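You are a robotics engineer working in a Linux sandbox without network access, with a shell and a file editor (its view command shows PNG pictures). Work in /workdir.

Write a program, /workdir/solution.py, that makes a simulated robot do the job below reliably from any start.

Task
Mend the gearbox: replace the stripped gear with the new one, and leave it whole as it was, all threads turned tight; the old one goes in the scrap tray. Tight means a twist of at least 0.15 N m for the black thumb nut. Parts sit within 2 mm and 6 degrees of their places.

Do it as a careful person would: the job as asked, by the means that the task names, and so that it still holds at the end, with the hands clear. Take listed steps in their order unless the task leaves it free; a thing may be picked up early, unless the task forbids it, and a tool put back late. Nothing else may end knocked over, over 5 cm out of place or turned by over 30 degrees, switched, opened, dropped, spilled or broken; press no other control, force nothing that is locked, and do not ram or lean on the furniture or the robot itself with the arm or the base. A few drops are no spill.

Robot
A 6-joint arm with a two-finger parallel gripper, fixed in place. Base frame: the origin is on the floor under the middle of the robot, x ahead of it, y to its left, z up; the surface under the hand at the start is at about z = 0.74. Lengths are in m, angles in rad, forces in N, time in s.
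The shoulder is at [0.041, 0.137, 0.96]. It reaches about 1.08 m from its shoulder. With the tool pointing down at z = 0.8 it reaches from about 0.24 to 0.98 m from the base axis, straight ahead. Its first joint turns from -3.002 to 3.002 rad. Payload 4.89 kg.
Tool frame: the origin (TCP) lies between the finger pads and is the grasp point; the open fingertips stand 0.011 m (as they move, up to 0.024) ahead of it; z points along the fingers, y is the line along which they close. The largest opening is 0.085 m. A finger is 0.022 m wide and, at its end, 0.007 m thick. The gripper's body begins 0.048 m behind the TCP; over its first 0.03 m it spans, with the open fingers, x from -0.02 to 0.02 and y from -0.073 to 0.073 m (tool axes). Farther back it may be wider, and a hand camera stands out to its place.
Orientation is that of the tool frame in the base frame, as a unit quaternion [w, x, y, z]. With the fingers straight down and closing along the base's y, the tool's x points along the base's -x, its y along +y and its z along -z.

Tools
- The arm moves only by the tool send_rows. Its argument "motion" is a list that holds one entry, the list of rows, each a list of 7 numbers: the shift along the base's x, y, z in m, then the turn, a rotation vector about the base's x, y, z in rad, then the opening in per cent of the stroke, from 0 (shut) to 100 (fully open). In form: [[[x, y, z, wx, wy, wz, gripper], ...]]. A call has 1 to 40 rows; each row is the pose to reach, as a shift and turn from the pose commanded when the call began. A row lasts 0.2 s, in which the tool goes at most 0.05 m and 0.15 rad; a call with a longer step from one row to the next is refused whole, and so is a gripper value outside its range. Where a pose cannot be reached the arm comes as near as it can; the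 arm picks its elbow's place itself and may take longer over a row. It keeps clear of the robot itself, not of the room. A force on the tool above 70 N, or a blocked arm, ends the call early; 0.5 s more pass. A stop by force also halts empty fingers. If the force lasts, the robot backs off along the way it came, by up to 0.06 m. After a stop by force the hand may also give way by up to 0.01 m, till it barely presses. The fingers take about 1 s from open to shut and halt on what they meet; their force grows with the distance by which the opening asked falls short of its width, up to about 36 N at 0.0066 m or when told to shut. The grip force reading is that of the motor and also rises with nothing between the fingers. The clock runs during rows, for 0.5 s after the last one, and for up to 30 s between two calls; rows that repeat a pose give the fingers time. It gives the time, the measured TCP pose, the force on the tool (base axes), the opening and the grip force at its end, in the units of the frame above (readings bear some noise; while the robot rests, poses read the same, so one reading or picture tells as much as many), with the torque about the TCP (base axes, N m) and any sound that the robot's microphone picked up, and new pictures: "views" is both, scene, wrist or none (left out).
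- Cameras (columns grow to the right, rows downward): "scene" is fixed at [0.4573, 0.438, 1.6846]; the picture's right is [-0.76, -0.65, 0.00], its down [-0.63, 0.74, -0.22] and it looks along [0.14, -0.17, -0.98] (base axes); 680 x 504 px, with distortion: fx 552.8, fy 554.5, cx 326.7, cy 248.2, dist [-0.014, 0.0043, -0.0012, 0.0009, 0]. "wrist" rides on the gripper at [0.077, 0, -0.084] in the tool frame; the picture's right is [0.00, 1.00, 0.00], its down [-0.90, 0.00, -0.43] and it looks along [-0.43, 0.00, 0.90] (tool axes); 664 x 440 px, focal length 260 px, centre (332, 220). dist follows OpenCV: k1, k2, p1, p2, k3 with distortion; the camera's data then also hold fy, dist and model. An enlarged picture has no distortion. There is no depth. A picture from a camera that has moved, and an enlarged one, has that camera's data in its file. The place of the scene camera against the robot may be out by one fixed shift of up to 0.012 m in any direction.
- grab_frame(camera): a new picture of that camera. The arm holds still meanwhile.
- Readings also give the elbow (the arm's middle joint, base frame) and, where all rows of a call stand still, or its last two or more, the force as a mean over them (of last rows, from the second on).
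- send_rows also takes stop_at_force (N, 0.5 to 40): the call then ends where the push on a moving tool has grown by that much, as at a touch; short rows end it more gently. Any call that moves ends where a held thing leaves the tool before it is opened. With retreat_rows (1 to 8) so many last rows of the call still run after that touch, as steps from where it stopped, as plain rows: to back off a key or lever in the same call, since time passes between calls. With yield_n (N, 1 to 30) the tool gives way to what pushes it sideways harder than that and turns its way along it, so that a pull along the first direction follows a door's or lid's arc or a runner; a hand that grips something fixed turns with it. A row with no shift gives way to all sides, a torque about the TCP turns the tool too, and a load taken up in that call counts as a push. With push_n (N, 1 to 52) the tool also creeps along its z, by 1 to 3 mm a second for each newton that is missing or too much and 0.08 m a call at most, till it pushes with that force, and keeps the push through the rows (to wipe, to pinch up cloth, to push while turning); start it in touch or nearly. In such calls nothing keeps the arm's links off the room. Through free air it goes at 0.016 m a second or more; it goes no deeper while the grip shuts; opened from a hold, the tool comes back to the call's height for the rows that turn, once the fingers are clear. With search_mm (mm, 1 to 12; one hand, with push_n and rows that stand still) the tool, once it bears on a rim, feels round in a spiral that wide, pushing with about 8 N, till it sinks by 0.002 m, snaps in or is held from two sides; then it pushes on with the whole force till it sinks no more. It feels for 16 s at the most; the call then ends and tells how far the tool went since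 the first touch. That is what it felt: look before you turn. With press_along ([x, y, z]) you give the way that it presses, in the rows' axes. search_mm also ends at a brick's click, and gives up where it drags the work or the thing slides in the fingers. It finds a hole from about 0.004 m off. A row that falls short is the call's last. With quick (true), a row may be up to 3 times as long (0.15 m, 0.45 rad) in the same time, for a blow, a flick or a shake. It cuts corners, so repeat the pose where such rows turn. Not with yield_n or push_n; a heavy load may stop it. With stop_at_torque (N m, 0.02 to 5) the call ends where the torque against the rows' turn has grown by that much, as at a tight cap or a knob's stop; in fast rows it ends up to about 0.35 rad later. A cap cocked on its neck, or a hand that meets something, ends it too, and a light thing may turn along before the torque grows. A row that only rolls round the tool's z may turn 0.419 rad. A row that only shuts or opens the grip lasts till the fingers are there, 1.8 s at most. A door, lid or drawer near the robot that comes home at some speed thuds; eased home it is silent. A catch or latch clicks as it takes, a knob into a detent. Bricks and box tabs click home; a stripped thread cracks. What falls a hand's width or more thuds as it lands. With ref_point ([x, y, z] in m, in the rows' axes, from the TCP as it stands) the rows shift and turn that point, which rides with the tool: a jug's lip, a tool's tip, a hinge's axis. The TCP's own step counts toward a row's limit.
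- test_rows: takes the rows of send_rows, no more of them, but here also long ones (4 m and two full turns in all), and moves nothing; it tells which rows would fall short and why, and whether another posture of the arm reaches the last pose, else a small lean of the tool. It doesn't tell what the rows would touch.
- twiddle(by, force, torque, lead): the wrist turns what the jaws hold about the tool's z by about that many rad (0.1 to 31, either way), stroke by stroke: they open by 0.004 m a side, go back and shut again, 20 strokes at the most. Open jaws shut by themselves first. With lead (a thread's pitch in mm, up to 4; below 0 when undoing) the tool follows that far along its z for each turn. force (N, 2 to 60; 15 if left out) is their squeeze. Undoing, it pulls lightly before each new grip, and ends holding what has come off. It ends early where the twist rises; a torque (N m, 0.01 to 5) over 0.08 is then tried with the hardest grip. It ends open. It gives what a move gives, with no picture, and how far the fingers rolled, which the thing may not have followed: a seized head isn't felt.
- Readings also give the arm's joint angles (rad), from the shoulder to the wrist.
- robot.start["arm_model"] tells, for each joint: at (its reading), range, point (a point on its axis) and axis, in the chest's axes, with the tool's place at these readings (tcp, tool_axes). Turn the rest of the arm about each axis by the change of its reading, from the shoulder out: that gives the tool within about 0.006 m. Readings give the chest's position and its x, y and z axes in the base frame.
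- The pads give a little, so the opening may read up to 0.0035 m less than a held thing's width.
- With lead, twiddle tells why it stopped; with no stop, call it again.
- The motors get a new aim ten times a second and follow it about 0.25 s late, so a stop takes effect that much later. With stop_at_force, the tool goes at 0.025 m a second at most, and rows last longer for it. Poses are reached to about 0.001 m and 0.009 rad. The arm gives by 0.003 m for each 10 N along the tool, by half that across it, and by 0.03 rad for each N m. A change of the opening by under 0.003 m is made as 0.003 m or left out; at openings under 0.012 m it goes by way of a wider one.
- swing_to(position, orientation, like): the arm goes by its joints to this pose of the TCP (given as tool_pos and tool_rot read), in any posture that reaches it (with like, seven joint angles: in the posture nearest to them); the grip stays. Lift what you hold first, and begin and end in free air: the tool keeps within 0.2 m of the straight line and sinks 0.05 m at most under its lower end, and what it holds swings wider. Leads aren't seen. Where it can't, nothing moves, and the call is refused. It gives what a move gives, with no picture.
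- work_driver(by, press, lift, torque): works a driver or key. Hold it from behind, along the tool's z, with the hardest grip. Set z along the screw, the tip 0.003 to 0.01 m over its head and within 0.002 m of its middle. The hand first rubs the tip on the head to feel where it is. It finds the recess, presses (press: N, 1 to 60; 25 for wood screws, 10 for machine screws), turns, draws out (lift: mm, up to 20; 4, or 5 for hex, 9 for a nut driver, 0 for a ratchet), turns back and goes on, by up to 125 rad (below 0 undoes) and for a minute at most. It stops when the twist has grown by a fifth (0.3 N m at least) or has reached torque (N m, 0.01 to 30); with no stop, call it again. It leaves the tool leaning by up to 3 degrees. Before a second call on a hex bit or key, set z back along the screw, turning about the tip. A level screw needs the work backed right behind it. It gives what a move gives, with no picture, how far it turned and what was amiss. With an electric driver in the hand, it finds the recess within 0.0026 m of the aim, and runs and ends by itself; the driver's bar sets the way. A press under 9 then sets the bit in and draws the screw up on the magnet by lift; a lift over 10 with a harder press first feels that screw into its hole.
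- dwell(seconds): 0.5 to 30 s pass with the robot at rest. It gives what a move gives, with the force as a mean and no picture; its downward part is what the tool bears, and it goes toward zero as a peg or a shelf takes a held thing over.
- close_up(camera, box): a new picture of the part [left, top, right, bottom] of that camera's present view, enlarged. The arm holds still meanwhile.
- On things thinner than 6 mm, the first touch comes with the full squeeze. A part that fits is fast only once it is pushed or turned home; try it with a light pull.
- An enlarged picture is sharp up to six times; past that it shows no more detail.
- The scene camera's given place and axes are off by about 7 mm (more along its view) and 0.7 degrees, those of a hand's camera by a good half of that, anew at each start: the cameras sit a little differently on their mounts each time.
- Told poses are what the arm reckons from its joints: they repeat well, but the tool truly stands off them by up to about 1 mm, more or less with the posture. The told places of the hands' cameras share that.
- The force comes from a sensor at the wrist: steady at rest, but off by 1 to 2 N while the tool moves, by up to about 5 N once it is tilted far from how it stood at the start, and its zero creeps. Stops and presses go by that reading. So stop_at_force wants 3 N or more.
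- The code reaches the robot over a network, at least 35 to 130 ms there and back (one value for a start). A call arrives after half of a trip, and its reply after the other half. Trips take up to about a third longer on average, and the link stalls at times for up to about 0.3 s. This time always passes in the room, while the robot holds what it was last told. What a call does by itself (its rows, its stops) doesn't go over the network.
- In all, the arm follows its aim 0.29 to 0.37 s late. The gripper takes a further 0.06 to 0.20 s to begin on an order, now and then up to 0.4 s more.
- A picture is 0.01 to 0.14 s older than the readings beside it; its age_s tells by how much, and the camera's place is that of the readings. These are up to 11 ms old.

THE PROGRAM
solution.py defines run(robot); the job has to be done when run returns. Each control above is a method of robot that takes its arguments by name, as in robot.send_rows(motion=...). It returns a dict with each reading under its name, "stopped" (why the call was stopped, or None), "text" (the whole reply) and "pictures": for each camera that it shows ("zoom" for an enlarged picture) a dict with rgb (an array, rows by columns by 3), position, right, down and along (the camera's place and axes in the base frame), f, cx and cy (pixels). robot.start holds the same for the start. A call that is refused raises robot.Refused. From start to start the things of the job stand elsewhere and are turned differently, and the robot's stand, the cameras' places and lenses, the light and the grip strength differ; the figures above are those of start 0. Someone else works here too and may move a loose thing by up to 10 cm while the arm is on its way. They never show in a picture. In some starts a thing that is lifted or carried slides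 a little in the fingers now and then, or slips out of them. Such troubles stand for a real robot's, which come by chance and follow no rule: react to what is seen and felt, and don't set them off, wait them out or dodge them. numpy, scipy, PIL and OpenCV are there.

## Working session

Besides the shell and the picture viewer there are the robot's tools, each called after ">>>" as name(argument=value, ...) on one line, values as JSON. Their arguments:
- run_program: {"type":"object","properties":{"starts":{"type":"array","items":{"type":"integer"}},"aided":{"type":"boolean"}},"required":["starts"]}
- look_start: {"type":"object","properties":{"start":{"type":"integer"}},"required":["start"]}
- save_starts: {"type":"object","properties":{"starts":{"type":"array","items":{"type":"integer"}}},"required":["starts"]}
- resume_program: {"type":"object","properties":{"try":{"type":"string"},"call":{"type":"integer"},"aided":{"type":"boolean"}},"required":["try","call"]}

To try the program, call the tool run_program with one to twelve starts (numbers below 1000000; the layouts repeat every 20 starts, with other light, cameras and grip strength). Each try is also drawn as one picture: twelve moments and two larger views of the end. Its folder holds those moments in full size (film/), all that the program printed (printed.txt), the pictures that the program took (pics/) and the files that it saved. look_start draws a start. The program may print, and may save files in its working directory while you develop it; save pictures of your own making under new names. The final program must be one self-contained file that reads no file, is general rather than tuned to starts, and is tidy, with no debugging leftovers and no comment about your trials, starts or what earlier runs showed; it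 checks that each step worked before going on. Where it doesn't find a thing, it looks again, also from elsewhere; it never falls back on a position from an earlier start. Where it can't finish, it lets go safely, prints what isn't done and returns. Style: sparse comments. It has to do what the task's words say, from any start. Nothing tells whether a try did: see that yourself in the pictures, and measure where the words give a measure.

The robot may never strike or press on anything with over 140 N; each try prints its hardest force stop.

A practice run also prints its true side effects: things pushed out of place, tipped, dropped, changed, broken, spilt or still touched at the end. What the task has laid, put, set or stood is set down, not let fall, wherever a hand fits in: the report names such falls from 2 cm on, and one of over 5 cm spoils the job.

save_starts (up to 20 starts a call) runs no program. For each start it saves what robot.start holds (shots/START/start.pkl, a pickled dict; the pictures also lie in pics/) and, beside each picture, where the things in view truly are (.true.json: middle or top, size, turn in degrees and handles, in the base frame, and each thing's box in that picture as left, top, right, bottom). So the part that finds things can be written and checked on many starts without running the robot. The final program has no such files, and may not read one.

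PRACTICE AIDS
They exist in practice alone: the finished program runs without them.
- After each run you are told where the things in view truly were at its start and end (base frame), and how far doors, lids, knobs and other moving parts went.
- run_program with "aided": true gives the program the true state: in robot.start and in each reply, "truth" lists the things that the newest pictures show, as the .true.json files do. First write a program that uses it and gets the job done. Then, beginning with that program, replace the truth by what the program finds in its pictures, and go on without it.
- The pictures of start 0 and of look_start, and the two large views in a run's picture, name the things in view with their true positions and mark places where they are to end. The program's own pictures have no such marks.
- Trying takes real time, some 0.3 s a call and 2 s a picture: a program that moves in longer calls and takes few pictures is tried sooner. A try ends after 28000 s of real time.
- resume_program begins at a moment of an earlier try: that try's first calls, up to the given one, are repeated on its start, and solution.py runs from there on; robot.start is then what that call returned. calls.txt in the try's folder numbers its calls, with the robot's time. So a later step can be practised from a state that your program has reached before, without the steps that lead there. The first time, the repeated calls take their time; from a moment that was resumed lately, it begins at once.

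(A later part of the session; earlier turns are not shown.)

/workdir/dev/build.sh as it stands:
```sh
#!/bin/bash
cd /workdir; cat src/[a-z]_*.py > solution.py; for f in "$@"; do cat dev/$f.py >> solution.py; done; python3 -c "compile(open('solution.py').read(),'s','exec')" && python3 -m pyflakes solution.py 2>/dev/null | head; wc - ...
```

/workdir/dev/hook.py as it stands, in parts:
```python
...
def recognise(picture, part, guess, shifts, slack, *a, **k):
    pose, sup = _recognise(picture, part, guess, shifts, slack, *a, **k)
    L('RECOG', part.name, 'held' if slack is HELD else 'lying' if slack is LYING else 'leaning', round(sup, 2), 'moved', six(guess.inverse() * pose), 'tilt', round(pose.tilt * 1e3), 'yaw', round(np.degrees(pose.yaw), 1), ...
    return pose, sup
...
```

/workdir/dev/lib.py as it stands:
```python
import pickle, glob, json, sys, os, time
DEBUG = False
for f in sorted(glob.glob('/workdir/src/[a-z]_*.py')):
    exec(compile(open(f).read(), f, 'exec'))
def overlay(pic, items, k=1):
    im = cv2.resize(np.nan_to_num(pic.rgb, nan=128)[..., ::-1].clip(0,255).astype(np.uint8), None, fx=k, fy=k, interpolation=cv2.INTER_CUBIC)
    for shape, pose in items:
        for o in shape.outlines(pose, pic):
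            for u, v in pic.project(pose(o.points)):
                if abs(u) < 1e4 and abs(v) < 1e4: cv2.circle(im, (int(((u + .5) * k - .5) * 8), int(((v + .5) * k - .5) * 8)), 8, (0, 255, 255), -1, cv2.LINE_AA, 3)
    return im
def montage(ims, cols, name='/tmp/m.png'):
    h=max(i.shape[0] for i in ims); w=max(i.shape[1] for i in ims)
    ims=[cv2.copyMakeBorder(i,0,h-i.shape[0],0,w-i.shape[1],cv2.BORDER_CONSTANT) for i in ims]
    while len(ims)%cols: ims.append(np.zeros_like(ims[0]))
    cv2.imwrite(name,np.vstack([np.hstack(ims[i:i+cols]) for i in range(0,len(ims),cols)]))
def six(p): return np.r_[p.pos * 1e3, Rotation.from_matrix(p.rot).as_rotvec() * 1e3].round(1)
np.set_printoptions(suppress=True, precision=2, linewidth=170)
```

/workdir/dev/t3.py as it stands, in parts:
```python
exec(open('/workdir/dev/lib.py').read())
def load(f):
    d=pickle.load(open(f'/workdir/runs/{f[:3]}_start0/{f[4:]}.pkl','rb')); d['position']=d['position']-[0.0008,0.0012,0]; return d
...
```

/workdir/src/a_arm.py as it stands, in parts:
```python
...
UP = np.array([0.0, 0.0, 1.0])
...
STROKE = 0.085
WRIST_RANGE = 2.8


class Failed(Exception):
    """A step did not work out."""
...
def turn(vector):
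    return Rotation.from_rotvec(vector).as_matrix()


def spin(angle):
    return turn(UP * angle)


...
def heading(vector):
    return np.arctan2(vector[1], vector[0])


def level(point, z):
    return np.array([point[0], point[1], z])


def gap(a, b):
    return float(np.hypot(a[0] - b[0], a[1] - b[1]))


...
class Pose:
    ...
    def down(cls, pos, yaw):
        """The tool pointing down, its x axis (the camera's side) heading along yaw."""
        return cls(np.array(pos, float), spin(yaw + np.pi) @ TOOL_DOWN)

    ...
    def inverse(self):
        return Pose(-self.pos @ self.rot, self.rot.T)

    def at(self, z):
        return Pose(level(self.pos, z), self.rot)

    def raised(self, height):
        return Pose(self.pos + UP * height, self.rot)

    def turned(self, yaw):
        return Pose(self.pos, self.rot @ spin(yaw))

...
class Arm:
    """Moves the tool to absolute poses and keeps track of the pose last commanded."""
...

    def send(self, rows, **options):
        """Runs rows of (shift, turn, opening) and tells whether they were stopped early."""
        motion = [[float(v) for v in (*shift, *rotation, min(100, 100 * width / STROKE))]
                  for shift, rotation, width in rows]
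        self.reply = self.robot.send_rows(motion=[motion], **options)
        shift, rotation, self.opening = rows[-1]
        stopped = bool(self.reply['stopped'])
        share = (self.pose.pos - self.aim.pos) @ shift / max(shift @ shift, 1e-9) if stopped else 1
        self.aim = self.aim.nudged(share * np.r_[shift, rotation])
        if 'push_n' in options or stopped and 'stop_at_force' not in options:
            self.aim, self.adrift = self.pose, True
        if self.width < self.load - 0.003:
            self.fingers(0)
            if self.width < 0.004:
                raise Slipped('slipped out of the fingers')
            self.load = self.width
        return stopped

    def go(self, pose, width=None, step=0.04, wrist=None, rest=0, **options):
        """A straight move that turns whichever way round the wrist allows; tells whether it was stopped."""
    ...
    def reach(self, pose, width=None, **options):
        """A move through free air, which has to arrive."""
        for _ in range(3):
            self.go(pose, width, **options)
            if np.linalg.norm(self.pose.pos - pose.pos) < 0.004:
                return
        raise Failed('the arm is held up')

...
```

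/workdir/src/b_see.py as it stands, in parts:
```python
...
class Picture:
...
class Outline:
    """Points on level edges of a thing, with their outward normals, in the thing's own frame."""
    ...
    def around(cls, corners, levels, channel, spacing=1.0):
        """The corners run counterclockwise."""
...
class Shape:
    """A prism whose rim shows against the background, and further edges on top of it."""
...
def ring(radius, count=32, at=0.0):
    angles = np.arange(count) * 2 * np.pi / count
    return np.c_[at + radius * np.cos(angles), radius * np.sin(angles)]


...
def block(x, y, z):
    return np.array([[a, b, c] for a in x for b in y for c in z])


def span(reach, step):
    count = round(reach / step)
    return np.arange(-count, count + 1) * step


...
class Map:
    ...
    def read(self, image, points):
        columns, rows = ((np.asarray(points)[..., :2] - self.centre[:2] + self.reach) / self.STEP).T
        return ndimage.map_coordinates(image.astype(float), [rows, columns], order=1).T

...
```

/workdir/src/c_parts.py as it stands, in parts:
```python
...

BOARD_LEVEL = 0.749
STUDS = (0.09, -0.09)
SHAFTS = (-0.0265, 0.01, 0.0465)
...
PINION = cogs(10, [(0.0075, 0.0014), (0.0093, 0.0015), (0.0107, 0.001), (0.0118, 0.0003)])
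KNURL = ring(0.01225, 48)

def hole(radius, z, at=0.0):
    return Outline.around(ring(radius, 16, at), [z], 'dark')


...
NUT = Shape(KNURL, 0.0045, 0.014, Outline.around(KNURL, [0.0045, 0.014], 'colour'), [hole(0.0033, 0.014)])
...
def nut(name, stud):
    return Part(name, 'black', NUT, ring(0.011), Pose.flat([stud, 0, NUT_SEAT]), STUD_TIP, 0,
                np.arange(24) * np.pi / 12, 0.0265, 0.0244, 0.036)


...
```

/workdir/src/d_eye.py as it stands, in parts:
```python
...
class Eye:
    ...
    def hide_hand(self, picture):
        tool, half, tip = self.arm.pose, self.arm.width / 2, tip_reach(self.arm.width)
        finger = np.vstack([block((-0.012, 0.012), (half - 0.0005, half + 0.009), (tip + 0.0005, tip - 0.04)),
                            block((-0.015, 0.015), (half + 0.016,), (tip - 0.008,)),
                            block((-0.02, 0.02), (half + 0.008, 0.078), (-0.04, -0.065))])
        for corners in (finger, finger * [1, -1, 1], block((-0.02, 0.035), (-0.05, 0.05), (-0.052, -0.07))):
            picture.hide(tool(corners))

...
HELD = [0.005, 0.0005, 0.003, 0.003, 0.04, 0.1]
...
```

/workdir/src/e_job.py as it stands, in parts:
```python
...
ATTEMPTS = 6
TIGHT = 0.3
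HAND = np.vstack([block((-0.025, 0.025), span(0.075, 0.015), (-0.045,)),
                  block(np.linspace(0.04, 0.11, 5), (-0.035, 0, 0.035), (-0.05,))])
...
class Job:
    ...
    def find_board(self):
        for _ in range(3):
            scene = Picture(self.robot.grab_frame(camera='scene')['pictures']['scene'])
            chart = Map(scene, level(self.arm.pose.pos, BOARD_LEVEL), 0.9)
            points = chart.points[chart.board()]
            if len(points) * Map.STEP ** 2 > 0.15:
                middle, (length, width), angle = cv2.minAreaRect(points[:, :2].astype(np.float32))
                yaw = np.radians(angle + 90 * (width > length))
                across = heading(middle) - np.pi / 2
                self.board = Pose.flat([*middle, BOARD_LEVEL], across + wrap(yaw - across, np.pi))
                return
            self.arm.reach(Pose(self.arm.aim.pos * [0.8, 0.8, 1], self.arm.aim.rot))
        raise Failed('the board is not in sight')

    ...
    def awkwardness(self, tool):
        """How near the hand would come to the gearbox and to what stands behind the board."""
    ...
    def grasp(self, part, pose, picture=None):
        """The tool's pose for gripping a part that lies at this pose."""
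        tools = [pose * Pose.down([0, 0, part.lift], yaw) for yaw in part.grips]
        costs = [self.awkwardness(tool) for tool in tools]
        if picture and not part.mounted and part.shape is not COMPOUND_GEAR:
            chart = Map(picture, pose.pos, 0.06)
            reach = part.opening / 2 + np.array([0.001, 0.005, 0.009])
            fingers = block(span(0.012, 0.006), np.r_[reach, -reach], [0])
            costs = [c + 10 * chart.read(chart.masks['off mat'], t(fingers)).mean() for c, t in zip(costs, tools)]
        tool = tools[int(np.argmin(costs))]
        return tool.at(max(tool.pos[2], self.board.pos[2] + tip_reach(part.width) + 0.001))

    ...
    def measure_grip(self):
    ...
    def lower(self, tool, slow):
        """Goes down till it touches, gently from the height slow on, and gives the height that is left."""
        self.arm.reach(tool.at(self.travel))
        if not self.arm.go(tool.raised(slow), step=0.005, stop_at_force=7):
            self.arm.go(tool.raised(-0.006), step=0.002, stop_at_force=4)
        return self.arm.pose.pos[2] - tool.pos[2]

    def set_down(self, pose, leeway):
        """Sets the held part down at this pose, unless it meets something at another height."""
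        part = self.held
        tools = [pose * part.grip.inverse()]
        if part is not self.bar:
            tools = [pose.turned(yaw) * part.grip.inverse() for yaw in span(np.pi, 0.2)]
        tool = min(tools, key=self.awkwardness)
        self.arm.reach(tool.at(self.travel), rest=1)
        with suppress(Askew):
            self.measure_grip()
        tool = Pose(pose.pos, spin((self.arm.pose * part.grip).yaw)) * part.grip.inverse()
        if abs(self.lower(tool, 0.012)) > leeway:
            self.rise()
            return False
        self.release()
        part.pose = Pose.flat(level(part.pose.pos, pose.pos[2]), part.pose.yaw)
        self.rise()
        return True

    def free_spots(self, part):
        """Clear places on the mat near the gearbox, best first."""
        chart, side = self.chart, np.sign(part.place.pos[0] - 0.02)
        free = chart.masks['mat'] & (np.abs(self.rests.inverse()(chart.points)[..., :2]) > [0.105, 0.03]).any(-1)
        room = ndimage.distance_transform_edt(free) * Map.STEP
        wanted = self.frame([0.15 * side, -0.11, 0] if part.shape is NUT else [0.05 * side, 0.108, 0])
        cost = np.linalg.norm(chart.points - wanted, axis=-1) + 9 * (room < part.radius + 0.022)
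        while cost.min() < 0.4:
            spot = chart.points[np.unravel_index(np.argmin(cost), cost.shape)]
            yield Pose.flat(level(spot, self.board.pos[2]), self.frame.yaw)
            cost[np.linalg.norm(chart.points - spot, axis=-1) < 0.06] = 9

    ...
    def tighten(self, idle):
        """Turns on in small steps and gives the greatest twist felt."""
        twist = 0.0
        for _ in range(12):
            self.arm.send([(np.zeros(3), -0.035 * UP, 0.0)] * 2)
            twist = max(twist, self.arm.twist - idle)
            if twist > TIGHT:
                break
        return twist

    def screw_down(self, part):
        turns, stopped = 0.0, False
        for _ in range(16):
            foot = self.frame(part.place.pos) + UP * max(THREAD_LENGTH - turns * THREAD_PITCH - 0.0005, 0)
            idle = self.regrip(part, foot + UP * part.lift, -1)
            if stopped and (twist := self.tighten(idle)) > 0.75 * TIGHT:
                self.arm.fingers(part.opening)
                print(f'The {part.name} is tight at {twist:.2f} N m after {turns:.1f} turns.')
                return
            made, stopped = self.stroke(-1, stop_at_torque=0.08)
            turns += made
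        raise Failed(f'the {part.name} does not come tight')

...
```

```bash
cd /workdir && python3 - <<'E'
import pickle, json, glob, numpy as np
np.set_printoptions(suppress=True, precision=4, linewidth=170)
P=[]
for i in range(20):
    s=pickle.load(open(f'shots/{i}/start.pkl','rb'))
    m=s['arm_model']; p=np.array(m['point'])
    P.append([*p[0], *s['chest position'], np.linalg.norm(p[3]-p[1]), np.linalg.norm(p[4]-p[3]), np.linalg.norm(np.array(m['tcp'])-p[6]), *s['tool_pos']])
print(np.array(P))
t=json.load(open(glob.glob('shots/0/pics/*scene*.true.json')[0]))
print([x for x in (t if isinstance(t,list) else t['things']) if 'nut' in x['name']])
E
grep -h -E "nut.* held|MEASURE" runs/013_start*/log.txt | grep -A1 "nut" | grep -v "^--" | cut -c1-220; ls runs/013_start0/pics | head -20; ls runs/013_start0/pics | wc -l
```

```text
[[ 0.06    0.      0.     -0.0001  0.      0.9601  0.4448  0.392   0.142   0.5242  0.199   1.0505]
 [ 0.06    0.      0.     -0.     -0.0002  0.96    0.4447  0.392   0.142   0.4179  0.3079  1.0083]
 [ 0.06    0.      0.      0.0001 -0.      0.9599  0.4448  0.392   0.142   0.4728 -0.1282  1.0659]
 [ 0.06    0.      0.      0.0001  0.0001  0.9601  0.4448  0.3921  0.1421  0.4175  0.1917  1.055 ]
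 [ 0.06    0.      0.      0.     -0.0001  0.9599  0.4447  0.392   0.142   0.1403  0.4356  1.0905]
 [ 0.06    0.      0.      0.      0.0002  0.9601  0.4447  0.3921  0.142   0.2594  0.5116  1.0199]
 [ 0.06    0.      0.      0.0002  0.0002  0.96    0.4447  0.392   0.1421  0.408   0.2792  1.0931]
 [ 0.06    0.      0.     -0.0001  0.0003  0.9601  0.4447  0.392   0.1421  0.5095  0.3717  0.9976]
 [ 0.06    0.      0.      0.      0.      0.9602  0.4447  0.392   0.1421  0.5605 -0.0077  1.0689]
 [ 0.06    0.      0.     -0.      0.      0.96    0.4447  0.3919  0.142   0.4079  0.4821  1.0664]
 [ 0.06    0.      0.      0.0001 -0.      0.9601  0.4448  0.392   0.142   0.4601  0.4406  1.0666]
 [ 0.06    0.      0.     -0.0001  0.0001  0.9601  0.4447  0.392   0.142   0.6272  0.0576  1.0221]
 [ 0.06    0.      0.      0.0001  0.      0.9601  0.4447  0.392   0.142   0.5215  0.2051  1.0125]
 [ 0.06    0.      0.      0.0001 -0.0002  0.9601  0.4448  0.392   0.142   0.5888  0.1645  1.0391]
 [ 0.06    0.      0.     -0.0001  0.0001  0.9599  0.4447  0.3919  0.1421  0.5565  0.1766  1.0698]
 [ 0.06    0.      0.     -0.0001  0.      0.9601  0.4447  0.392   0.142   0.2353  0.369   1.0379]
 [ 0.06    0.      0.      0.0001 -0.0002  0.9601  0.4447  0.392   0.142   0.5981  0.0918  1.0145]
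 [ 0.06    0.      0.      0.      0.      0.9599  0.4447  0.392   0.1421  0.0934  0.4528  1.0536]
 [ 0.06    0.      0.     -0.0001 -0.      0.9598  0.4447  0.392   0.142   0.2516  0.3943  1.0868]
 [ 0.06    0.      0.     -0.0001  0.0001  0.9599  0.4447  0.3921  0.1421  0.55   -0.088   1.0041]]
[{'name': 'black thumb nut', 'centre': [0.667, 0.39, 0.834], 'size': [0.025, 0.024, 0.014], 'yaw': -90.0, 'tilt': 0, 'foot_top_z': [0.827, 0.841], 'box': [235, 239, 252, 256]}, {'name': 'black thumb nut', 'centre': [0.667, 0.21, 0.834], 'size': [0.025, 0.024, 0.014], 'yaw': -90.0, 'tilt': 0, 'foot_top_z': [0.827, 0.841], 'box': [311, 156, 327, 172]}]
[58 110s] RECOG nut at the drum end held 1.0 moved [-1.7, -0.0, -2.5, -0.0, -1.1, -0.0] tilt 4 yaw -89.8 TRUTH [0.568, 0.159, 0.864] yaw -79.0 tilt 0 err [0.3, 1.5, -2.3]
[58 110s] MEASURE_GRIP [-1.7, 0.0, -29.0, 2.0, -0.8, -0.0]
[101 201s] RECOG nut at the motor end held 1.0 moved [-1.4, 0.0, -1.5, -0.0, -7.4, -0.0] tilt 8 yaw -89.8 TRUTH [0.571, 0.45, 0.865] yaw -96.0 tilt 0 err [-0.6, 2.0, -1.9]
[101 201s] MEASURE_GRIP [-1.4, 0.1, -28.0, 2.0, -7.5, -0.0]
[271 477s] RECOG nut at the drum end held 1.0 moved [-1.6, 0.0, -1.8, -0.0, 2.2, 0.0] tilt 4 yaw -89.8 TRUTH [0.667, 0.288, 0.864] yaw -80.0 tilt 0 err [-0.3, 2.2, -1.5]
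[271 477s] MEASURE_GRIP [-1.6, 0.1, -28.4, 2.8, 2.2, 1.4]
[337 599s] RECOG nut at the motor end held 0.98 moved [-0.9, 0.4, -1.2, -0.0, -12.6, 0.0] tilt 16 yaw -90.2 TRUTH [0.667, 0.288, 0.864] yaw -96.0 tilt 1 err [-0.6, 1.7, -1.6]
[337 599s] MEASURE_GRIP [-1.5, 0.1, -28.1, -0.0, -15.4, 0.0]
[58 113s] RECOG nut at the drum end held 1.0 moved [-2.8, 0.0, -2.3, 0.0, 5.1, 0.0] tilt 4 yaw -89.8 TRUTH [0.51, 0.201, 0.864] yaw -87.0 tilt 0 err [0.4, 2.2, -2.0]
[58 113s] MEASURE_GRIP [-2.7, 0.1, -28.8, 2.3, 1.3, 0.0]
[101 208s] RECOG nut at the motor end held 0.98 moved [-1.6, 0.1, -0.9, -0.0, -5.0, -0.0] tilt 6 yaw -89.6 TRUTH [0.508, 0.499, 0.865] yaw -79.0 tilt 0 err [0.5, 2.1, -1.5]
[101 208s] MEASURE_GRIP [-1.6, 0.1, -27.4, -0.0, -5.0, -0.0]
[260 471s] RECOG nut at the drum end held 1.0 moved [-1.9, 0.4, -2.0, -0.0, -1.5, -0.0] tilt 1 yaw -89.7 TRUTH [0.617, 0.338, 0.865] yaw -87.0 tilt 0 err [0.1, 2.0, -2.4]
[260 471s] MEASURE_GRIP [-2.0, 0.1, -28.2, -0.0, -1.5, 2.8]
[333 603s] RECOG nut at the motor end held 1.0 moved [-1.8, 0.2, -1.7, 0.0, -2.9, 0.0] tilt 2 yaw -90.1 TRUTH [0.618, 0.338, 0.864] yaw -80.0 tilt 1 err [0.2, 1.4, -1.3]
[333 603s] MEASURE_GRIP [-1.6, 0.0, -28.2, -1.4, -1.5, -2.8]
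[341 616s] RECOG nut at the motor end held 0.98 moved [-0.2, -0.0, 0.3, -0.0, 14.4, 0.1] tilt 18 yaw -90.0 TRUTH [0.618, 0.338, 0.864] yaw -81.0 tilt 1 err [0.1, 2.1, -1.6]
[341 616s] MEASURE_GRIP [-1.8, 0.0, -27.9, -1.4, 12.9, -2.8]
[58 115s] RECOG nut at the drum end held 1.0 moved [-1.7, 0.1, -2.3, -0.0, -5.9, -0.0] tilt 5 yaw -89.7 TRUTH [0.607, 0.3, 0.864] yaw -93.0 tilt 0 err [-0.5, 2.1, -2.4]
[58 115s] MEASURE_GRIP [-1.7, 0.2, -28.8, 4.0, -3.9, -0.0]
[101 210s] RECOG nut at the motor end held 1.0 moved [-1.7, 0.2, -2.3, -0.1, -8.0, -0.0] tilt 12 yaw -89.8 TRUTH [0.606, 0.6, 0.865] yaw -104.0 tilt 0 err [0.3, 1.7, -2.7]
[101 210s] MEASURE_GRIP [-1.6, 0.2, -28.8, -0.2, -10.0, -0.0]
[58 110s] RECOG nut at the drum end held 1.0 moved [-1.8, -0.2, -1.5, 0.0, -0.1, 0.0] tilt 5 yaw -44.6 TRUTH [0.324, 0.465, 0.865] yaw -34.0 tilt 0 err [-1.5, 1.1, -2.1]
[58 110s] MEASURE_GRIP [-1.8, -0.0, -28.0, 6.4, 0.2, 0.0]
[101 201s] RECOG nut at the motor end held 1.0 moved [-1.4, -0.0, -2.1, 0.0, -10.8, -0.0] tilt 11 yaw -45.0 TRUTH [0.112, 0.677, 0.864] yaw -52.0 tilt 0 err [-1.4, 1.2, -1.9]
[101 201s] MEASURE_GRIP [-1.3, -0.1, -28.6, -0.8, -12.7, -0.0]
[260 460s] RECOG nut at the drum end held 1.0 moved [-2.1, 0.3, -2.0, -0.1, 2.8, -0.0] tilt 8 yaw -45.0 TRUTH [0.304, 0.64, 0.864] yaw -35.0 tilt 0 err [-2.0, 1.2, -2.3]
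[260 460s] MEASURE_GRIP [-1.7, 0.0, -28.6, 1.8, 3.5, -0.0]
[342 604s] RECOG nut at the motor end held 1.0 moved [-1.5, 0.2, -1.5, -0.1, -9.4, 0.0] tilt 11 yaw -45.0 TRUTH [0.304, 0.64, 0.865] yaw -51.0 tilt 0 err [-1.4, 0.8, -2.1]
[342 604s] MEASURE_GRIP [-1.6, -0.0, -27.9, 0.7, -11.2, -0.0]
000_scene.json
000_scene.png
000_wrist.json
000_wrist.png
001_scene.json
001_scene.png
003_zoom.json
003_zoom.png
005_zoom.json
005_zoom.png
008_zoom.json
008_zoom.png
010_zoom.json
010_zoom.png
012_zoom.json
012_zoom.png
015_zoom.json
015_zoom.png
017_zoom.json
017_zoom.png
162
```

```bash
cd /workdir && cat > dev/t5.py <<'E'
exec(open('/workdir/dev/lib.py').read())
import re
def load(run, n):
    rec = pickle.load(open(f'runs/{run}/rec.pkl','rb'))
    return rec
def pic_of(run, n, rec, mount, corr):
    name, kw, o = rec[n-1]
    d = dict(o['pictures']['zoom'])
    d['rgb'] = cv2.imread(f'runs/{run}/pics/{n:03d}_zoom.png')[..., ::-1]
    class R: pass
    r = R(); r.start = o
    arm = Arm(r)
    e = Eye.__new__(Eye); e.arm = arm
    p = Picture(d)
    p.told.pos = arm.pose.pos - p.told.rot @ mount.inverse().pos
    p.camera = p.told * corr
    e.hide_hand(p)
    return p, arm
def setup(run):
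    rec = pickle.load(open(f'runs/{run}/rec.pkl','rb'))
    log = open(f'runs/{run}/log.txt').read()
    c = np.array(eval(re.findall(r'CALIBRATE \((\[.*?\])', log)[-1])) / 1e3
    corr = Pose(c[:3], turn(c[3:]))
    j = json.load(open(f'runs/{run}/pics/000_wrist.json'))
    s = pickle.load(open(f"shots/{int(run.split('start')[1]) % 20}/start.pkl", 'rb'))
    class R: pass
    r = R(); r.start = s
    mount = Arm(r).pose.inverse() * Picture(s['pictures']['wrist']).told
    return rec, log, mount, corr
if __name__ == '__main__':
    ims = []
    for run, n in (('013_start0', 58), ('013_start0', 271), ('013_start3', 260), ('013_start9', 101)):
        rec, log, mount, corr = setup(run)
        p, arm = pic_of(run, n, rec, mount, corr)
        part = nut('n', 0)
        guess = arm.pose * Pose.down([0,0,0.0265],0).inverse()
        pose, s = recognise(p, part, guess, block(span(0.004, 0.001), [0], span(0.002, 0.002)), HELD, heading=arm.pose.yaw)
        print(six(guess.inverse()*pose), s)
        ims.append(overlay(p, [(NUT, guess)]))
    montage(ims, 2)
E
python3 dev/t5.py
```

```text
[ WARN:0@0.259] global loadsave.cpp:275 findDecoder imread_('runs/013_start0/pics/058_zoom.png'): can't open/read file: check file path/integrity
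Traceback (most recent call last):
  File "/workdir/dev/t5.py", line 34, in <module>
    p, arm = pic_of(run, n, rec, mount, corr)
             ~~~~~~^^^^^^^^^^^^^^^^^^^^^^^^^^
  File "/workdir/dev/t5.py", line 9, in pic_of
    d['rgb'] = cv2.imread(f'runs/{run}/pics/{n:03d}_zoom.png')[..., ::-1]
               ~~~~~~~~~~~~~~~~~~~~~~~~~~~~~~~~~~~~~~~~~~~~~~~^^^^^^^^^^^
TypeError: 'NoneType' object is not subscriptable
```

View /tmp/m.png

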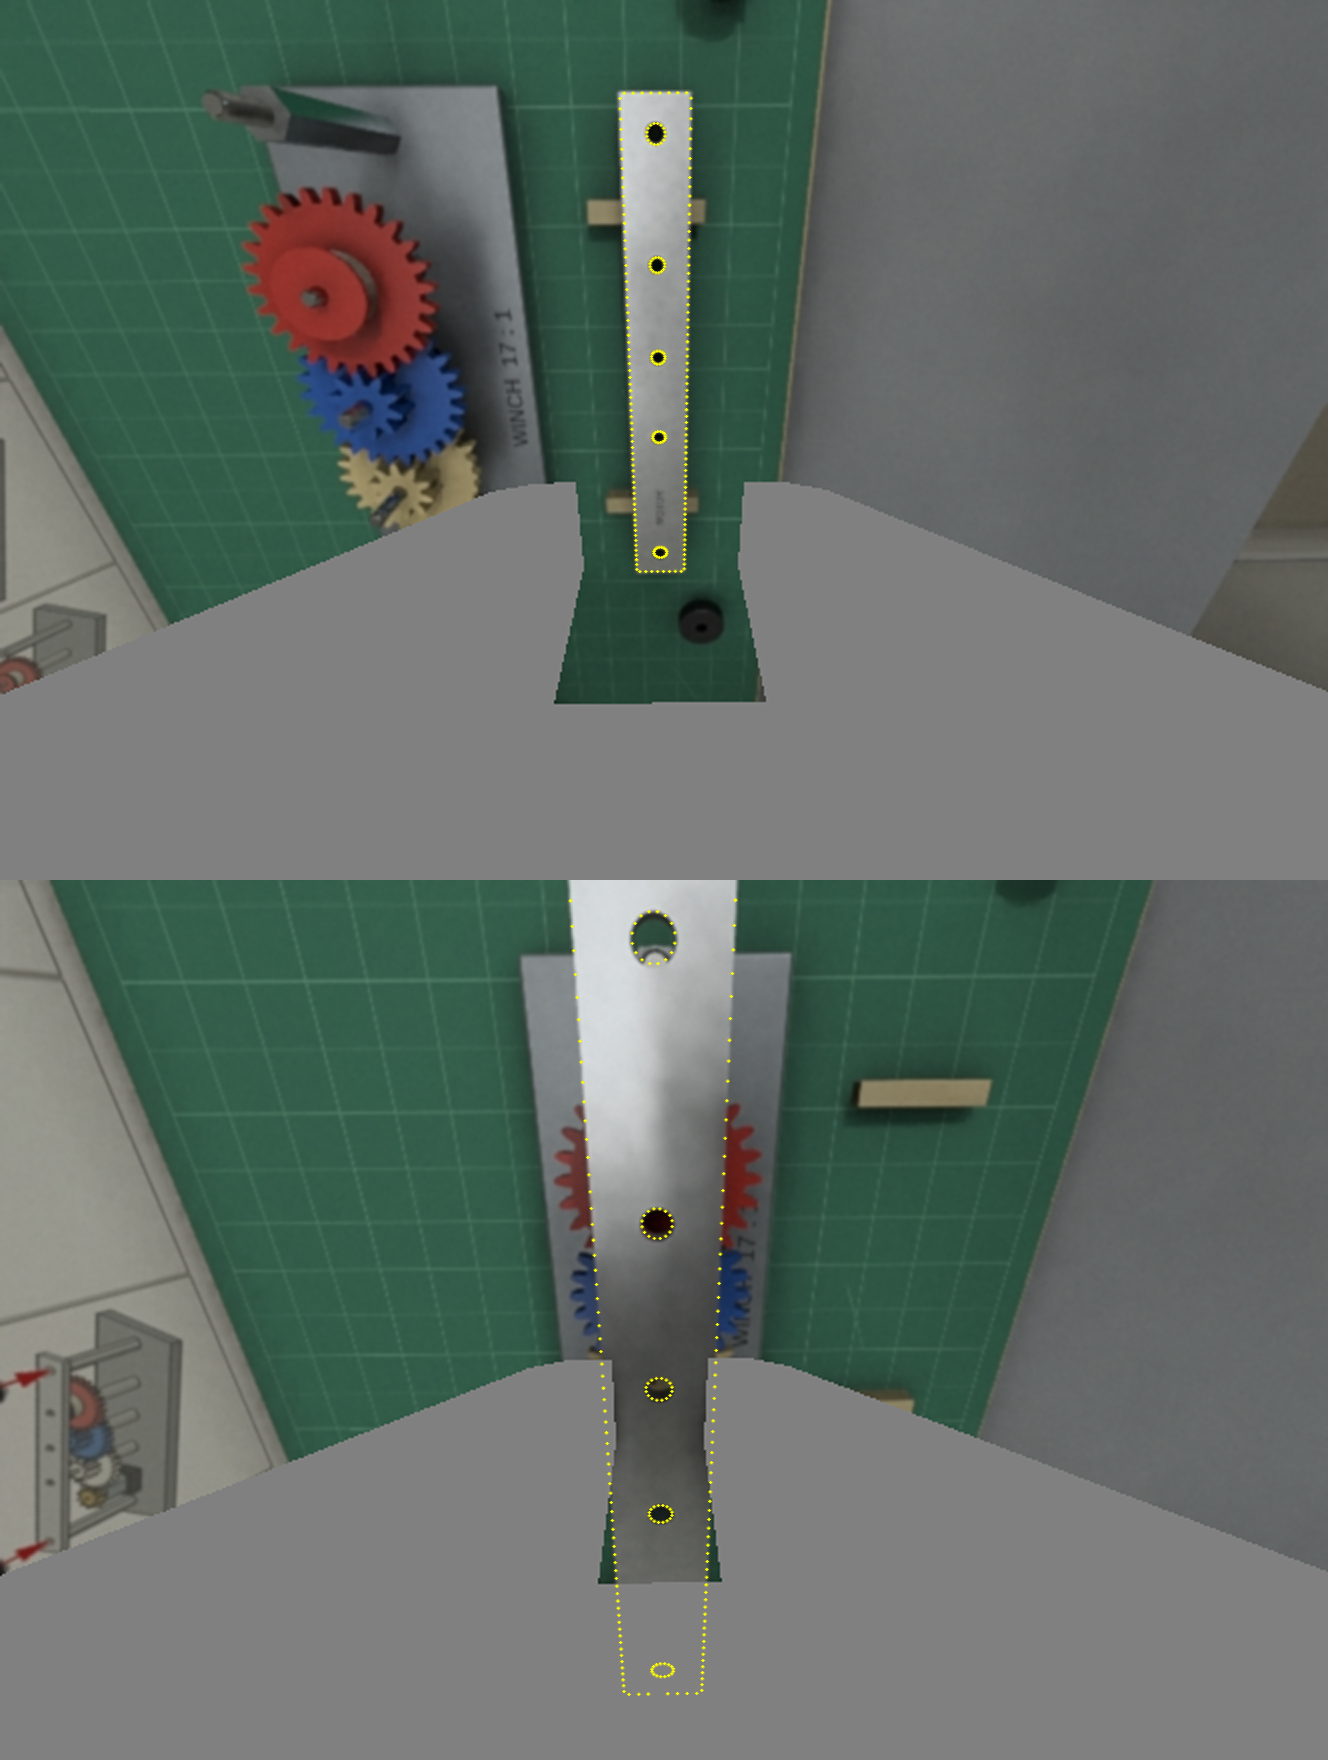

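```bash
cd /workdir && ls runs/013_start0/pics | grep png | tr '\n' ' ' | cut -c1-700; echo; grep -n "close_up" runs/013_start0/log.txt | head -24 | cut -c1-60 | tr '\n' ' '
```

```text
000_scene.png 000_wrist.png 001_scene.png 003_zoom.png 005_zoom.png 008_zoom.png 010_zoom.png 012_zoom.png 015_zoom.png 017_zoom.png 020_zoom.png 026_zoom.png 029_zoom.png 031_zoom.png 074_zoom.png 083_zoom.png 085_zoom.png 087_zoom.png 126_zoom.png 135_zoom.png 137_zoom.png 139_zoom.png 146_zoom.png 154_zoom.png 156_zoom.png 158_zoom.png 165_zoom.png 173_zoom.png 175_zoom.png 177_zoom.png 184_zoom.png 191_zoom.png 194_zoom.png 196_zoom.png 202_zoom.png 204_zoom.png 212_zoom.png 214_zoom.png 216_zoom.png 223_zoom.png 224_zoom.png 232_zoom.png 234_zoom.png 236_zoom.png 243_zoom.png 246_zoom.png 248_zoom.png 254_zoom.png 255_zoom.png 263_zoom.png 265_zoom.png 267_zoom.png 274_zoom.png 275_zoom

5:[3 2s]   close_up {'camera': 'wrist', 'box': [0, 0, 664, 4 7:[5 5s]   close_up {'camera': 'wrist', 'box': [59, 12, 378, 9:[7 7s]   close_up {'camera': 'wrist', 'box': [169, 12, 490 11:[9 9s]   close_up {'camera': 'wrist', 'box': [280, 11, 60 13:[11 11s]   close_up {'camera': 'wrist', 'box': [149, 66,  15:[13 13s]   close_up {'camera': 'wrist', 'box': [131, 0, 5 17:[15 16s]   close_up {'camera': 'wrist', 'box': [165, 11,  19:[17 20s]   close_up {'camera': 'wrist', 'box': [127, 0, 5 27:[22 31s]   close_up {'camera': 'wrist', 'box': [0, 0, 664 30:[24 35s]   close_up {'camera': 'wrist', 'box': [168, 43,  33:[26 36s]   close_up {'camera': 'wrist', 'box': [238, 173, 68:[58 110s]   close_up {'camera': 'wrist', 'box': [249, 213 79:[65 124s]   close_up {'camera': 'wrist', 'box': [0, 0, 66 82:[67 126s]   close_up {'camera': 'wrist', 'box': [168, 43, 85:[69 127s]   close_up {'camera': 'wrist', 'box': [239, 173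 120:[101 201s]   close_up {'camera': 'wrist', 'box': [249, 2 131:[108 215s]   close_up {'camera': 'wrist', 'box': [0, 0,  134:[110 217s]   close_up {'camera': 'wrist', 'box': [170, 4 137:[112 218s]   close_up {'camera': 'wrist', 'box': [50, 0, 146:[118 227s]   close_up {'camera': 'wrist', 'box': [10, 0, 157:[125 240s]   close_up {'camera': 'wrist', 'box': [0, 0,  160:[127 242s]   close_up {'camera': 'wrist', 'box': [170, 4 163:[129 244s]   close_up {'camera': 'wrist', 'box': [221, 1 172:[135 254s]   close_up {'camera': 'wrist', 'box': [208, 1 
```

```bash
cd /workdir && python3 - <<'E'
s=open('dev/t5.py').read()
s=s.replace("""cv2.imread(f'runs/{run}/pics/{n:03d}_zoom.png')""","""cv2.imread(sorted(glob.glob(f'runs/{run}/pics/*_zoom.png'), key=lambda f: int(f.split('/')[-1].split('_')[0]))[sum(r[0] == 'close_up' for r in rec[:n-1])])""")
open('dev/t5.py','w').write(s)
E
python3 dev/t5.py
```

```text
Traceback (most recent call last):
  File "/workdir/dev/t5.py", line 34, in <module>
    p, arm = pic_of(run, n, rec, mount, corr)
             ~~~~~~^^^^^^^^^^^^^^^^^^^^^^^^^^
  File "/workdir/dev/t5.py", line 12, in pic_of
    arm = Arm(r)
  File "/workdir/src/a_arm.py", line 112, in __init__
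    self.aim = self.pose
               ^^^^^^^^^
  File "/workdir/src/a_arm.py", line 119, in pose
    w, x, y, z = self.reply['tool_rot']
                 ~~~~~~~~~~^^^^^^^^^^^^
KeyError: 'tool_rot'
```

View /tmp/m.png

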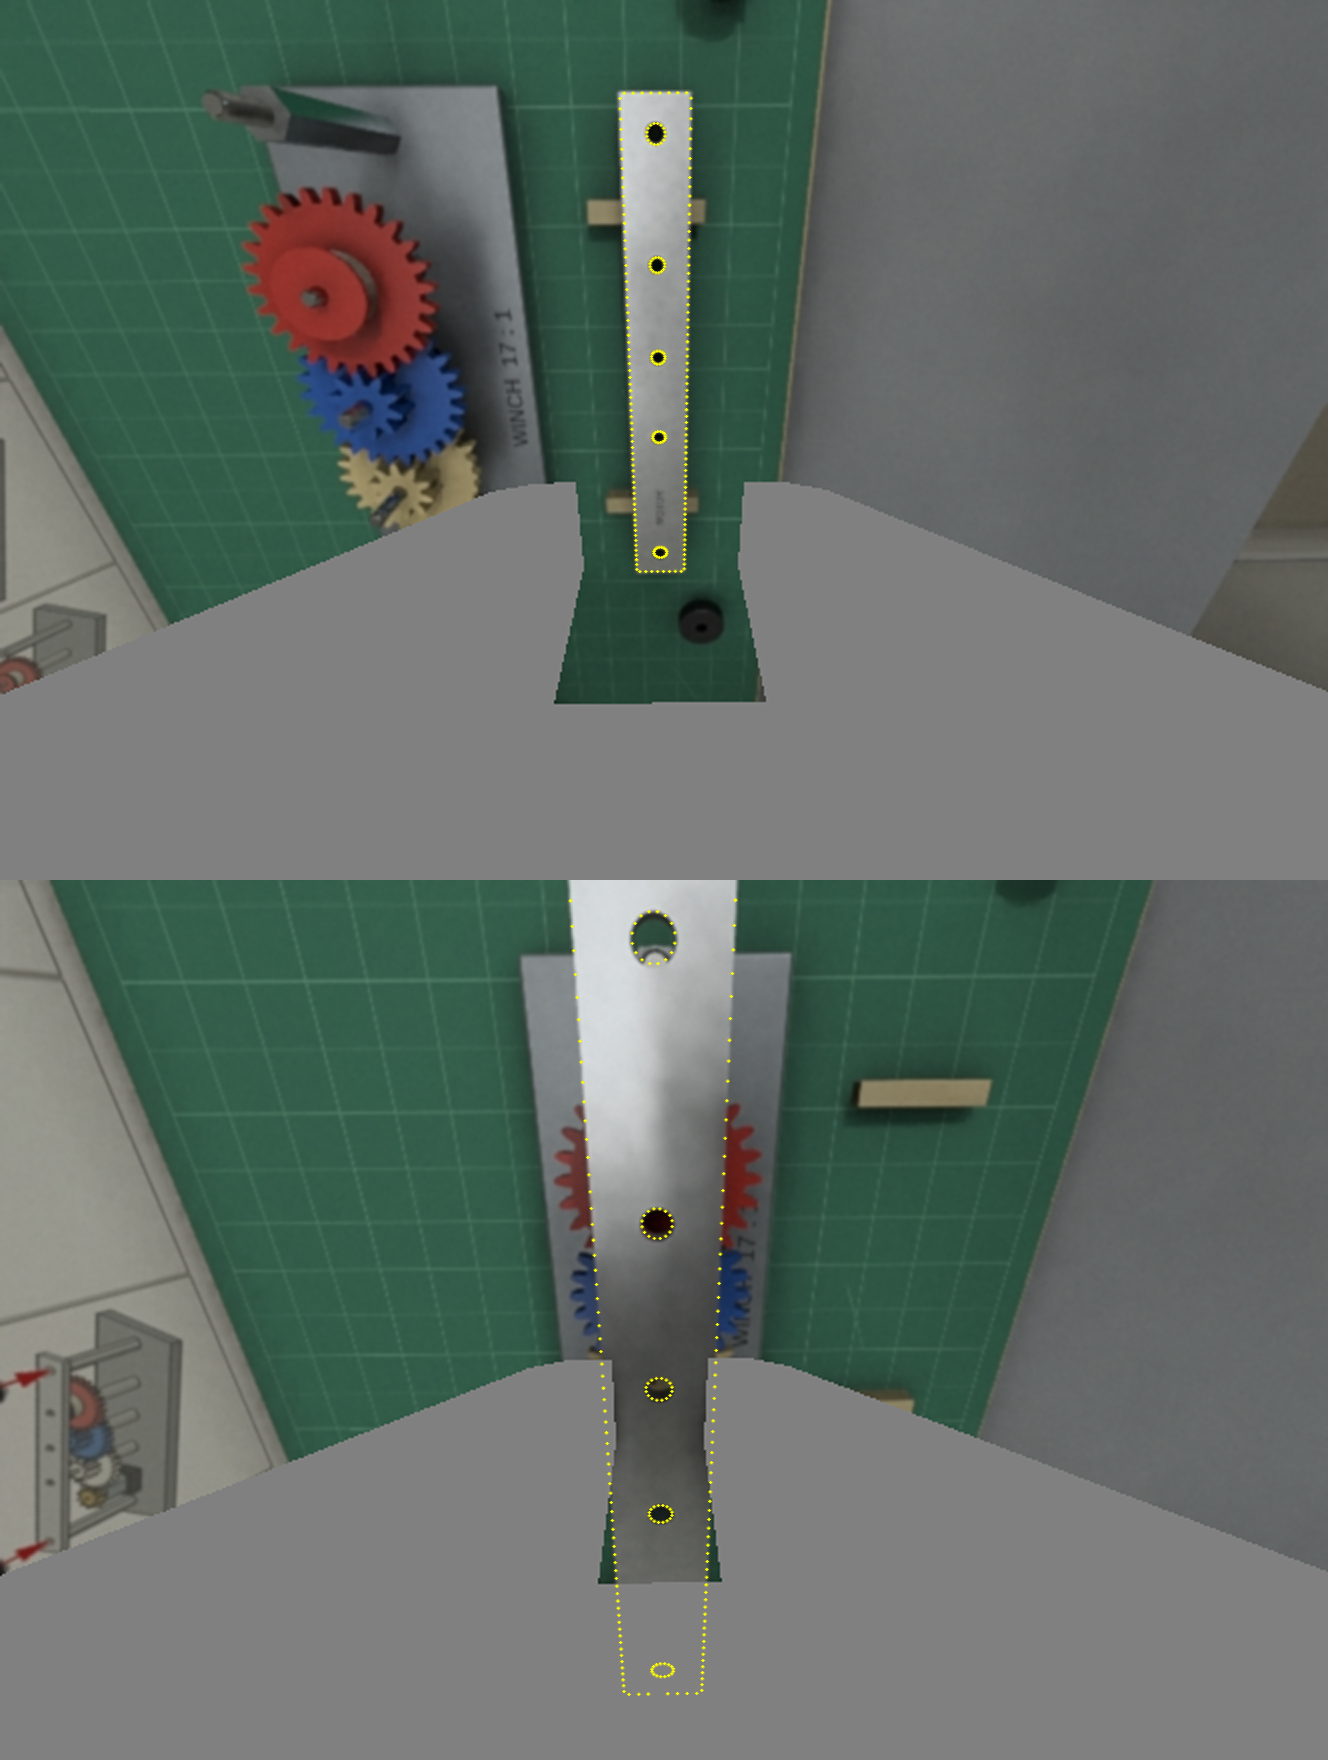

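```bash
cd /workdir && sed -i "s/r = R(); r.start = o$/r = R(); r.start = [x[2] for x in rec[:n] if 'tool_rot' in x[2]][-1]/" dev/t5.py && rm /tmp/m.png && python3 dev/t5.py
```

```text
[-1.7  0.  -2.5 -0.  -1.  -0. ] 1.0
[-1.6  0.1 -1.9 -0.   1.2  0. ] 1.0
[-1.9  0.1 -1.7  0.1 -3.   0. ] 1.0
[ -1.3  -0.1  -2.2   0.  -11.8  -0. ] 1.0
```

View /tmp/m.png

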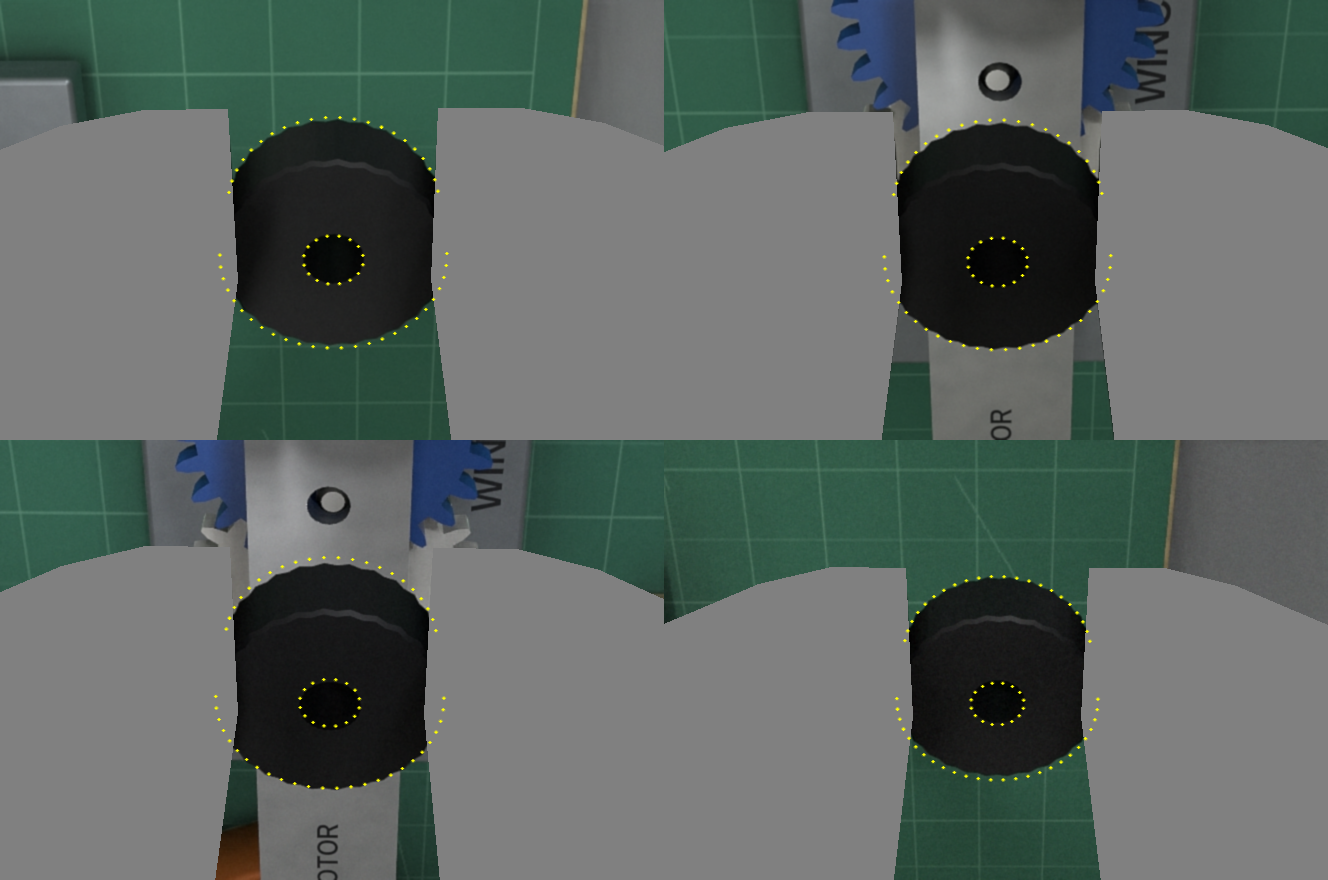

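```bash
cd /workdir && cat > dev/t6.py <<'E'
exec(open('/workdir/dev/t5.py').read().split("if __name__")[0])
cases = []
for run in ('013_start0','013_start3','013_start8','013_start9'):
    rec, log, mount, corr = setup(run)
    for n in re.findall(r'\[(\d+) \d+s\] RECOG nut.* held', log):
        cases.append(pic_of(run, int(n), rec, mount, corr))
for rad, lo, hi in ((0.01225,.0045,.014),(0.012,.0045,.014),(0.012,.005,.014),(0.0121,.005,.0138),(0.012,.0047,.0138),(0.0119,.0045,.014)):
    K = ring(rad, 48)
    part = nut('n', 0); part.shape = Shape(K, lo, hi, Outline.around(K, [lo, hi], 'colour'), [hole(0.0033, 0.014)])
    out = []
    for p, arm in cases:
        guess = arm.pose * Pose.down([0,0,0.0265],0).inverse()
        pose, s = recognise(p, part, guess, block(span(0.004, 0.001), [0], span(0.002, 0.002)), HELD, heading=arm.pose.yaw)
        out.append(np.r_[six(guess.inverse()*pose), s])
    out = np.array(out); print(rad, lo, hi, out.mean(0), out.std(0))
E
python3 dev/t6.py
```

```text
0.01225 0.0045 0.014 [-1.7   0.04 -1.84  0.01 -3.23 -0.01  1.  ] [0.31 0.08 0.43 0.03 5.81 0.02 0.01]
0.012 0.0045 0.014 [-0.53  0.   -0.36  0.05  0.83  0.    0.99] [0.26 0.05 0.38 0.05 3.31 0.   0.01]
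0.012 0.005 0.014 [  0.51  -0.01   0.63   0.08 -10.27  -0.01   1.  ] [0.25 0.03 0.41 0.07 3.51 0.03 0.  ]
0.0121 0.005 0.0138 [ 0.06 -0.01  0.31  0.07  0.45  0.01  1.  ] [0.26 0.03 0.41 0.08 3.57 0.02 0.  ]
0.012 0.0047 0.0138 [-0.11 -0.01  0.29  0.07  8.89  0.01  1.  ] [0.27 0.04 0.39 0.07 3.34 0.02 0.01]
0.0119 0.0045 0.014 [-0.09 -0.01  0.22  0.07  2.69  0.01  0.99] [0.25 0.04 0.37 0.07 3.22 0.02 0.02]
```

```bash
cd /workdir && grep -l -i -E "crack|strip(ped|s) thread" runs/*/printed.txt runs/*/log.txt runs/*/calls.txt 2>/dev/null | head; grep -h -o -i -E "sound[^']*'" runs/013*/log.txt | sort | uniq -c; grep -h -o -E "\['[^]]*'\]" runs/013*/log.txt | sed -E 's/[0-9]+(\.[0-9]+)?/N/g' | sort | uniq -c | cut -c1-250
python3 - <<'E'
import re
s=open('src/c_parts.py').read().replace('ring(0.01225, 48)','ring(0.0119, 48)'); open('src/c_parts.py','w').write(s)
s=open('src/a_arm.py').read()
s=s.replace("""WRIST_RANGE = 2.8
""","""WRIST_RANGE = 2.8
ARM_SPAN, WRIST_OFFSET, HAND_LENGTH = 0.807, 0.11, 0.242
BOARD_LEVEL = 0.749
""")
s=s.replace("""        self.aim = self.pose
        self.adrift = False
        self.opening""","""        self.shoulder = np.add(robot.start['chest position'], robot.start['arm_model']['point'][0])
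        self.aim = self.pose
        self.adrift = False
        self.opening""")
s=s.replace("""    def send(self, rows, **options):""","""    def leaned(self, pose, pivot):
        \"\"\"This pose, leaned outwards about the pivot as far as the arm's length demands.\"\"\"
        axis = spin(heading(pose.pos - self.shoulder)) @ [0, -1, 0]
        for angle in np.arange(0, 0.6, 0.02):
            lean = turn(axis * angle)
            leaned = Pose(pivot + lean @ (pose.pos - pivot), lean @ pose.rot)
            wrist = leaned([0, 0, -HAND_LENGTH])
            if np.hypot(gap(wrist, self.shoulder) - WRIST_OFFSET, wrist[2] - self.shoulder[2]) < ARM_SPAN:
                break
        return leaned

    def send(self, rows, **options):""")
s=s.replace("""        if 'push_n' in options or stopped and 'stop_at_force' not in options:
""","""        if 'push_n' in options or stopped and 'stop_at_force' not in options or 'out of reach' in self.reply['text']:
""")
s=s.replace("""        for _ in range(3):
            self.go(pose, width, **options)""","""        pose = self.leaned(pose, level(pose.pos, BOARD_LEVEL))
        for _ in range(3):
            self.go(pose, width, **options)""")
open('src/a_arm.py','w').write(s)
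s=open('src/c_parts.py').read().replace('BOARD_LEVEL = 0.749\n',''); open('src/c_parts.py','w').write(s)
s=open('src/e_job.py').read()
s=s.replace("""        tools = [pose * Pose.down([0, 0, part.lift], yaw) for yaw in part.grips]
        costs = [self.awkwardness(tool) for tool in tools]
""","""        tools = [self.arm.leaned(pose * Pose.down([0, 0, part.lift], yaw), pose.pos) for yaw in part.grips]
        costs = [self.awkwardness(tool) + 30 * abs(tool.rot[:, 1] @ pose.rot[:, 2]) for tool in tools]
""")
s=s.replace("""        part = self.held
        tools = [pose * part.grip.inverse()]
        if part is not self.bar:
            tools = [pose.turned(yaw) * part.grip.inverse() for yaw in span(np.pi, 0.2)]
        tool = min(tools, key=self.awkwardness)
        self.arm.reach(tool.at(self.travel), rest=1)
        with suppress(Askew):
            self.measure_grip()
        tool = Pose(pose.pos, spin((self.arm.pose * part.grip).yaw)) * part.grip.inverse()
        if abs(self.lower(tool, 0.012)) > leeway:
""","""        def tool_for(yaw):
            tool = self.arm.leaned(pose.turned(yaw) * part.grip.inverse(), pose.pos)
            return tool.raised(part.radius * np.sin((tool * part.grip).tilt))

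        part = self.held
        yaw = min((0.0,) if part is self.bar else span(np.pi, 0.2), key=lambda a: self.awkwardness(tool_for(a)))
        self.arm.reach(tool_for(yaw).at(self.travel), rest=1)
        with suppress(Askew):
            self.measure_grip()
        if abs(self.lower(tool_for(yaw), 0.012)) > leeway:
""")
s=s.replace("""        cost = np.linalg.norm(chart.points - wanted, axis=-1) + 9 * (room < part.radius + 0.022)
        while cost.min() < 0.4:""","""        stretch = np.maximum(np.linalg.norm((chart.points - self.arm.shoulder)[..., :2], axis=-1) - 0.82, 0)
        cost = np.linalg.norm(chart.points - wanted, axis=-1) + 3 * stretch + 9 * (room < part.radius + 0.022)
        while cost.min() < 0.6:""")
s=s.replace("TIGHT = 0.3\n","TIGHT = 0.28\n")
s=s.replace("""        for _ in range(12):
            self.arm.send([(np.zeros(3), -0.035 * UP, 0.0)] * 2)""","""        for _ in range(24):
            self.arm.send([(np.zeros(3), -0.045 * UP, 0.0)] * 2)""")
s=s.replace("> 0.75 * TIGHT:","> 0.85 * TIGHT:")
open('src/e_job.py','w').write(s)
E
dev/build.sh hook
```

```text
      3 ['out of reach, approached as far as the arm can: row N (row N: joint N at its end (N is at the shoulder); short by N m and N rad)']
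1235 solution.py
```

```bash
cd /workdir && python3 - <<'E'
s=open('src/e_job.py').read()
s=s.replace("""        if abs(self.lower(tool_for(yaw), 0.012)) > leeway:
""","""        if abs(self.lower(tool_for((self.arm.pose * part.grip).yaw - pose.yaw), 0.012)) > leeway:
""")
open('src/e_job.py','w').write(s)
E
dev/build.sh hook
```

```text
1235 solution.py
```

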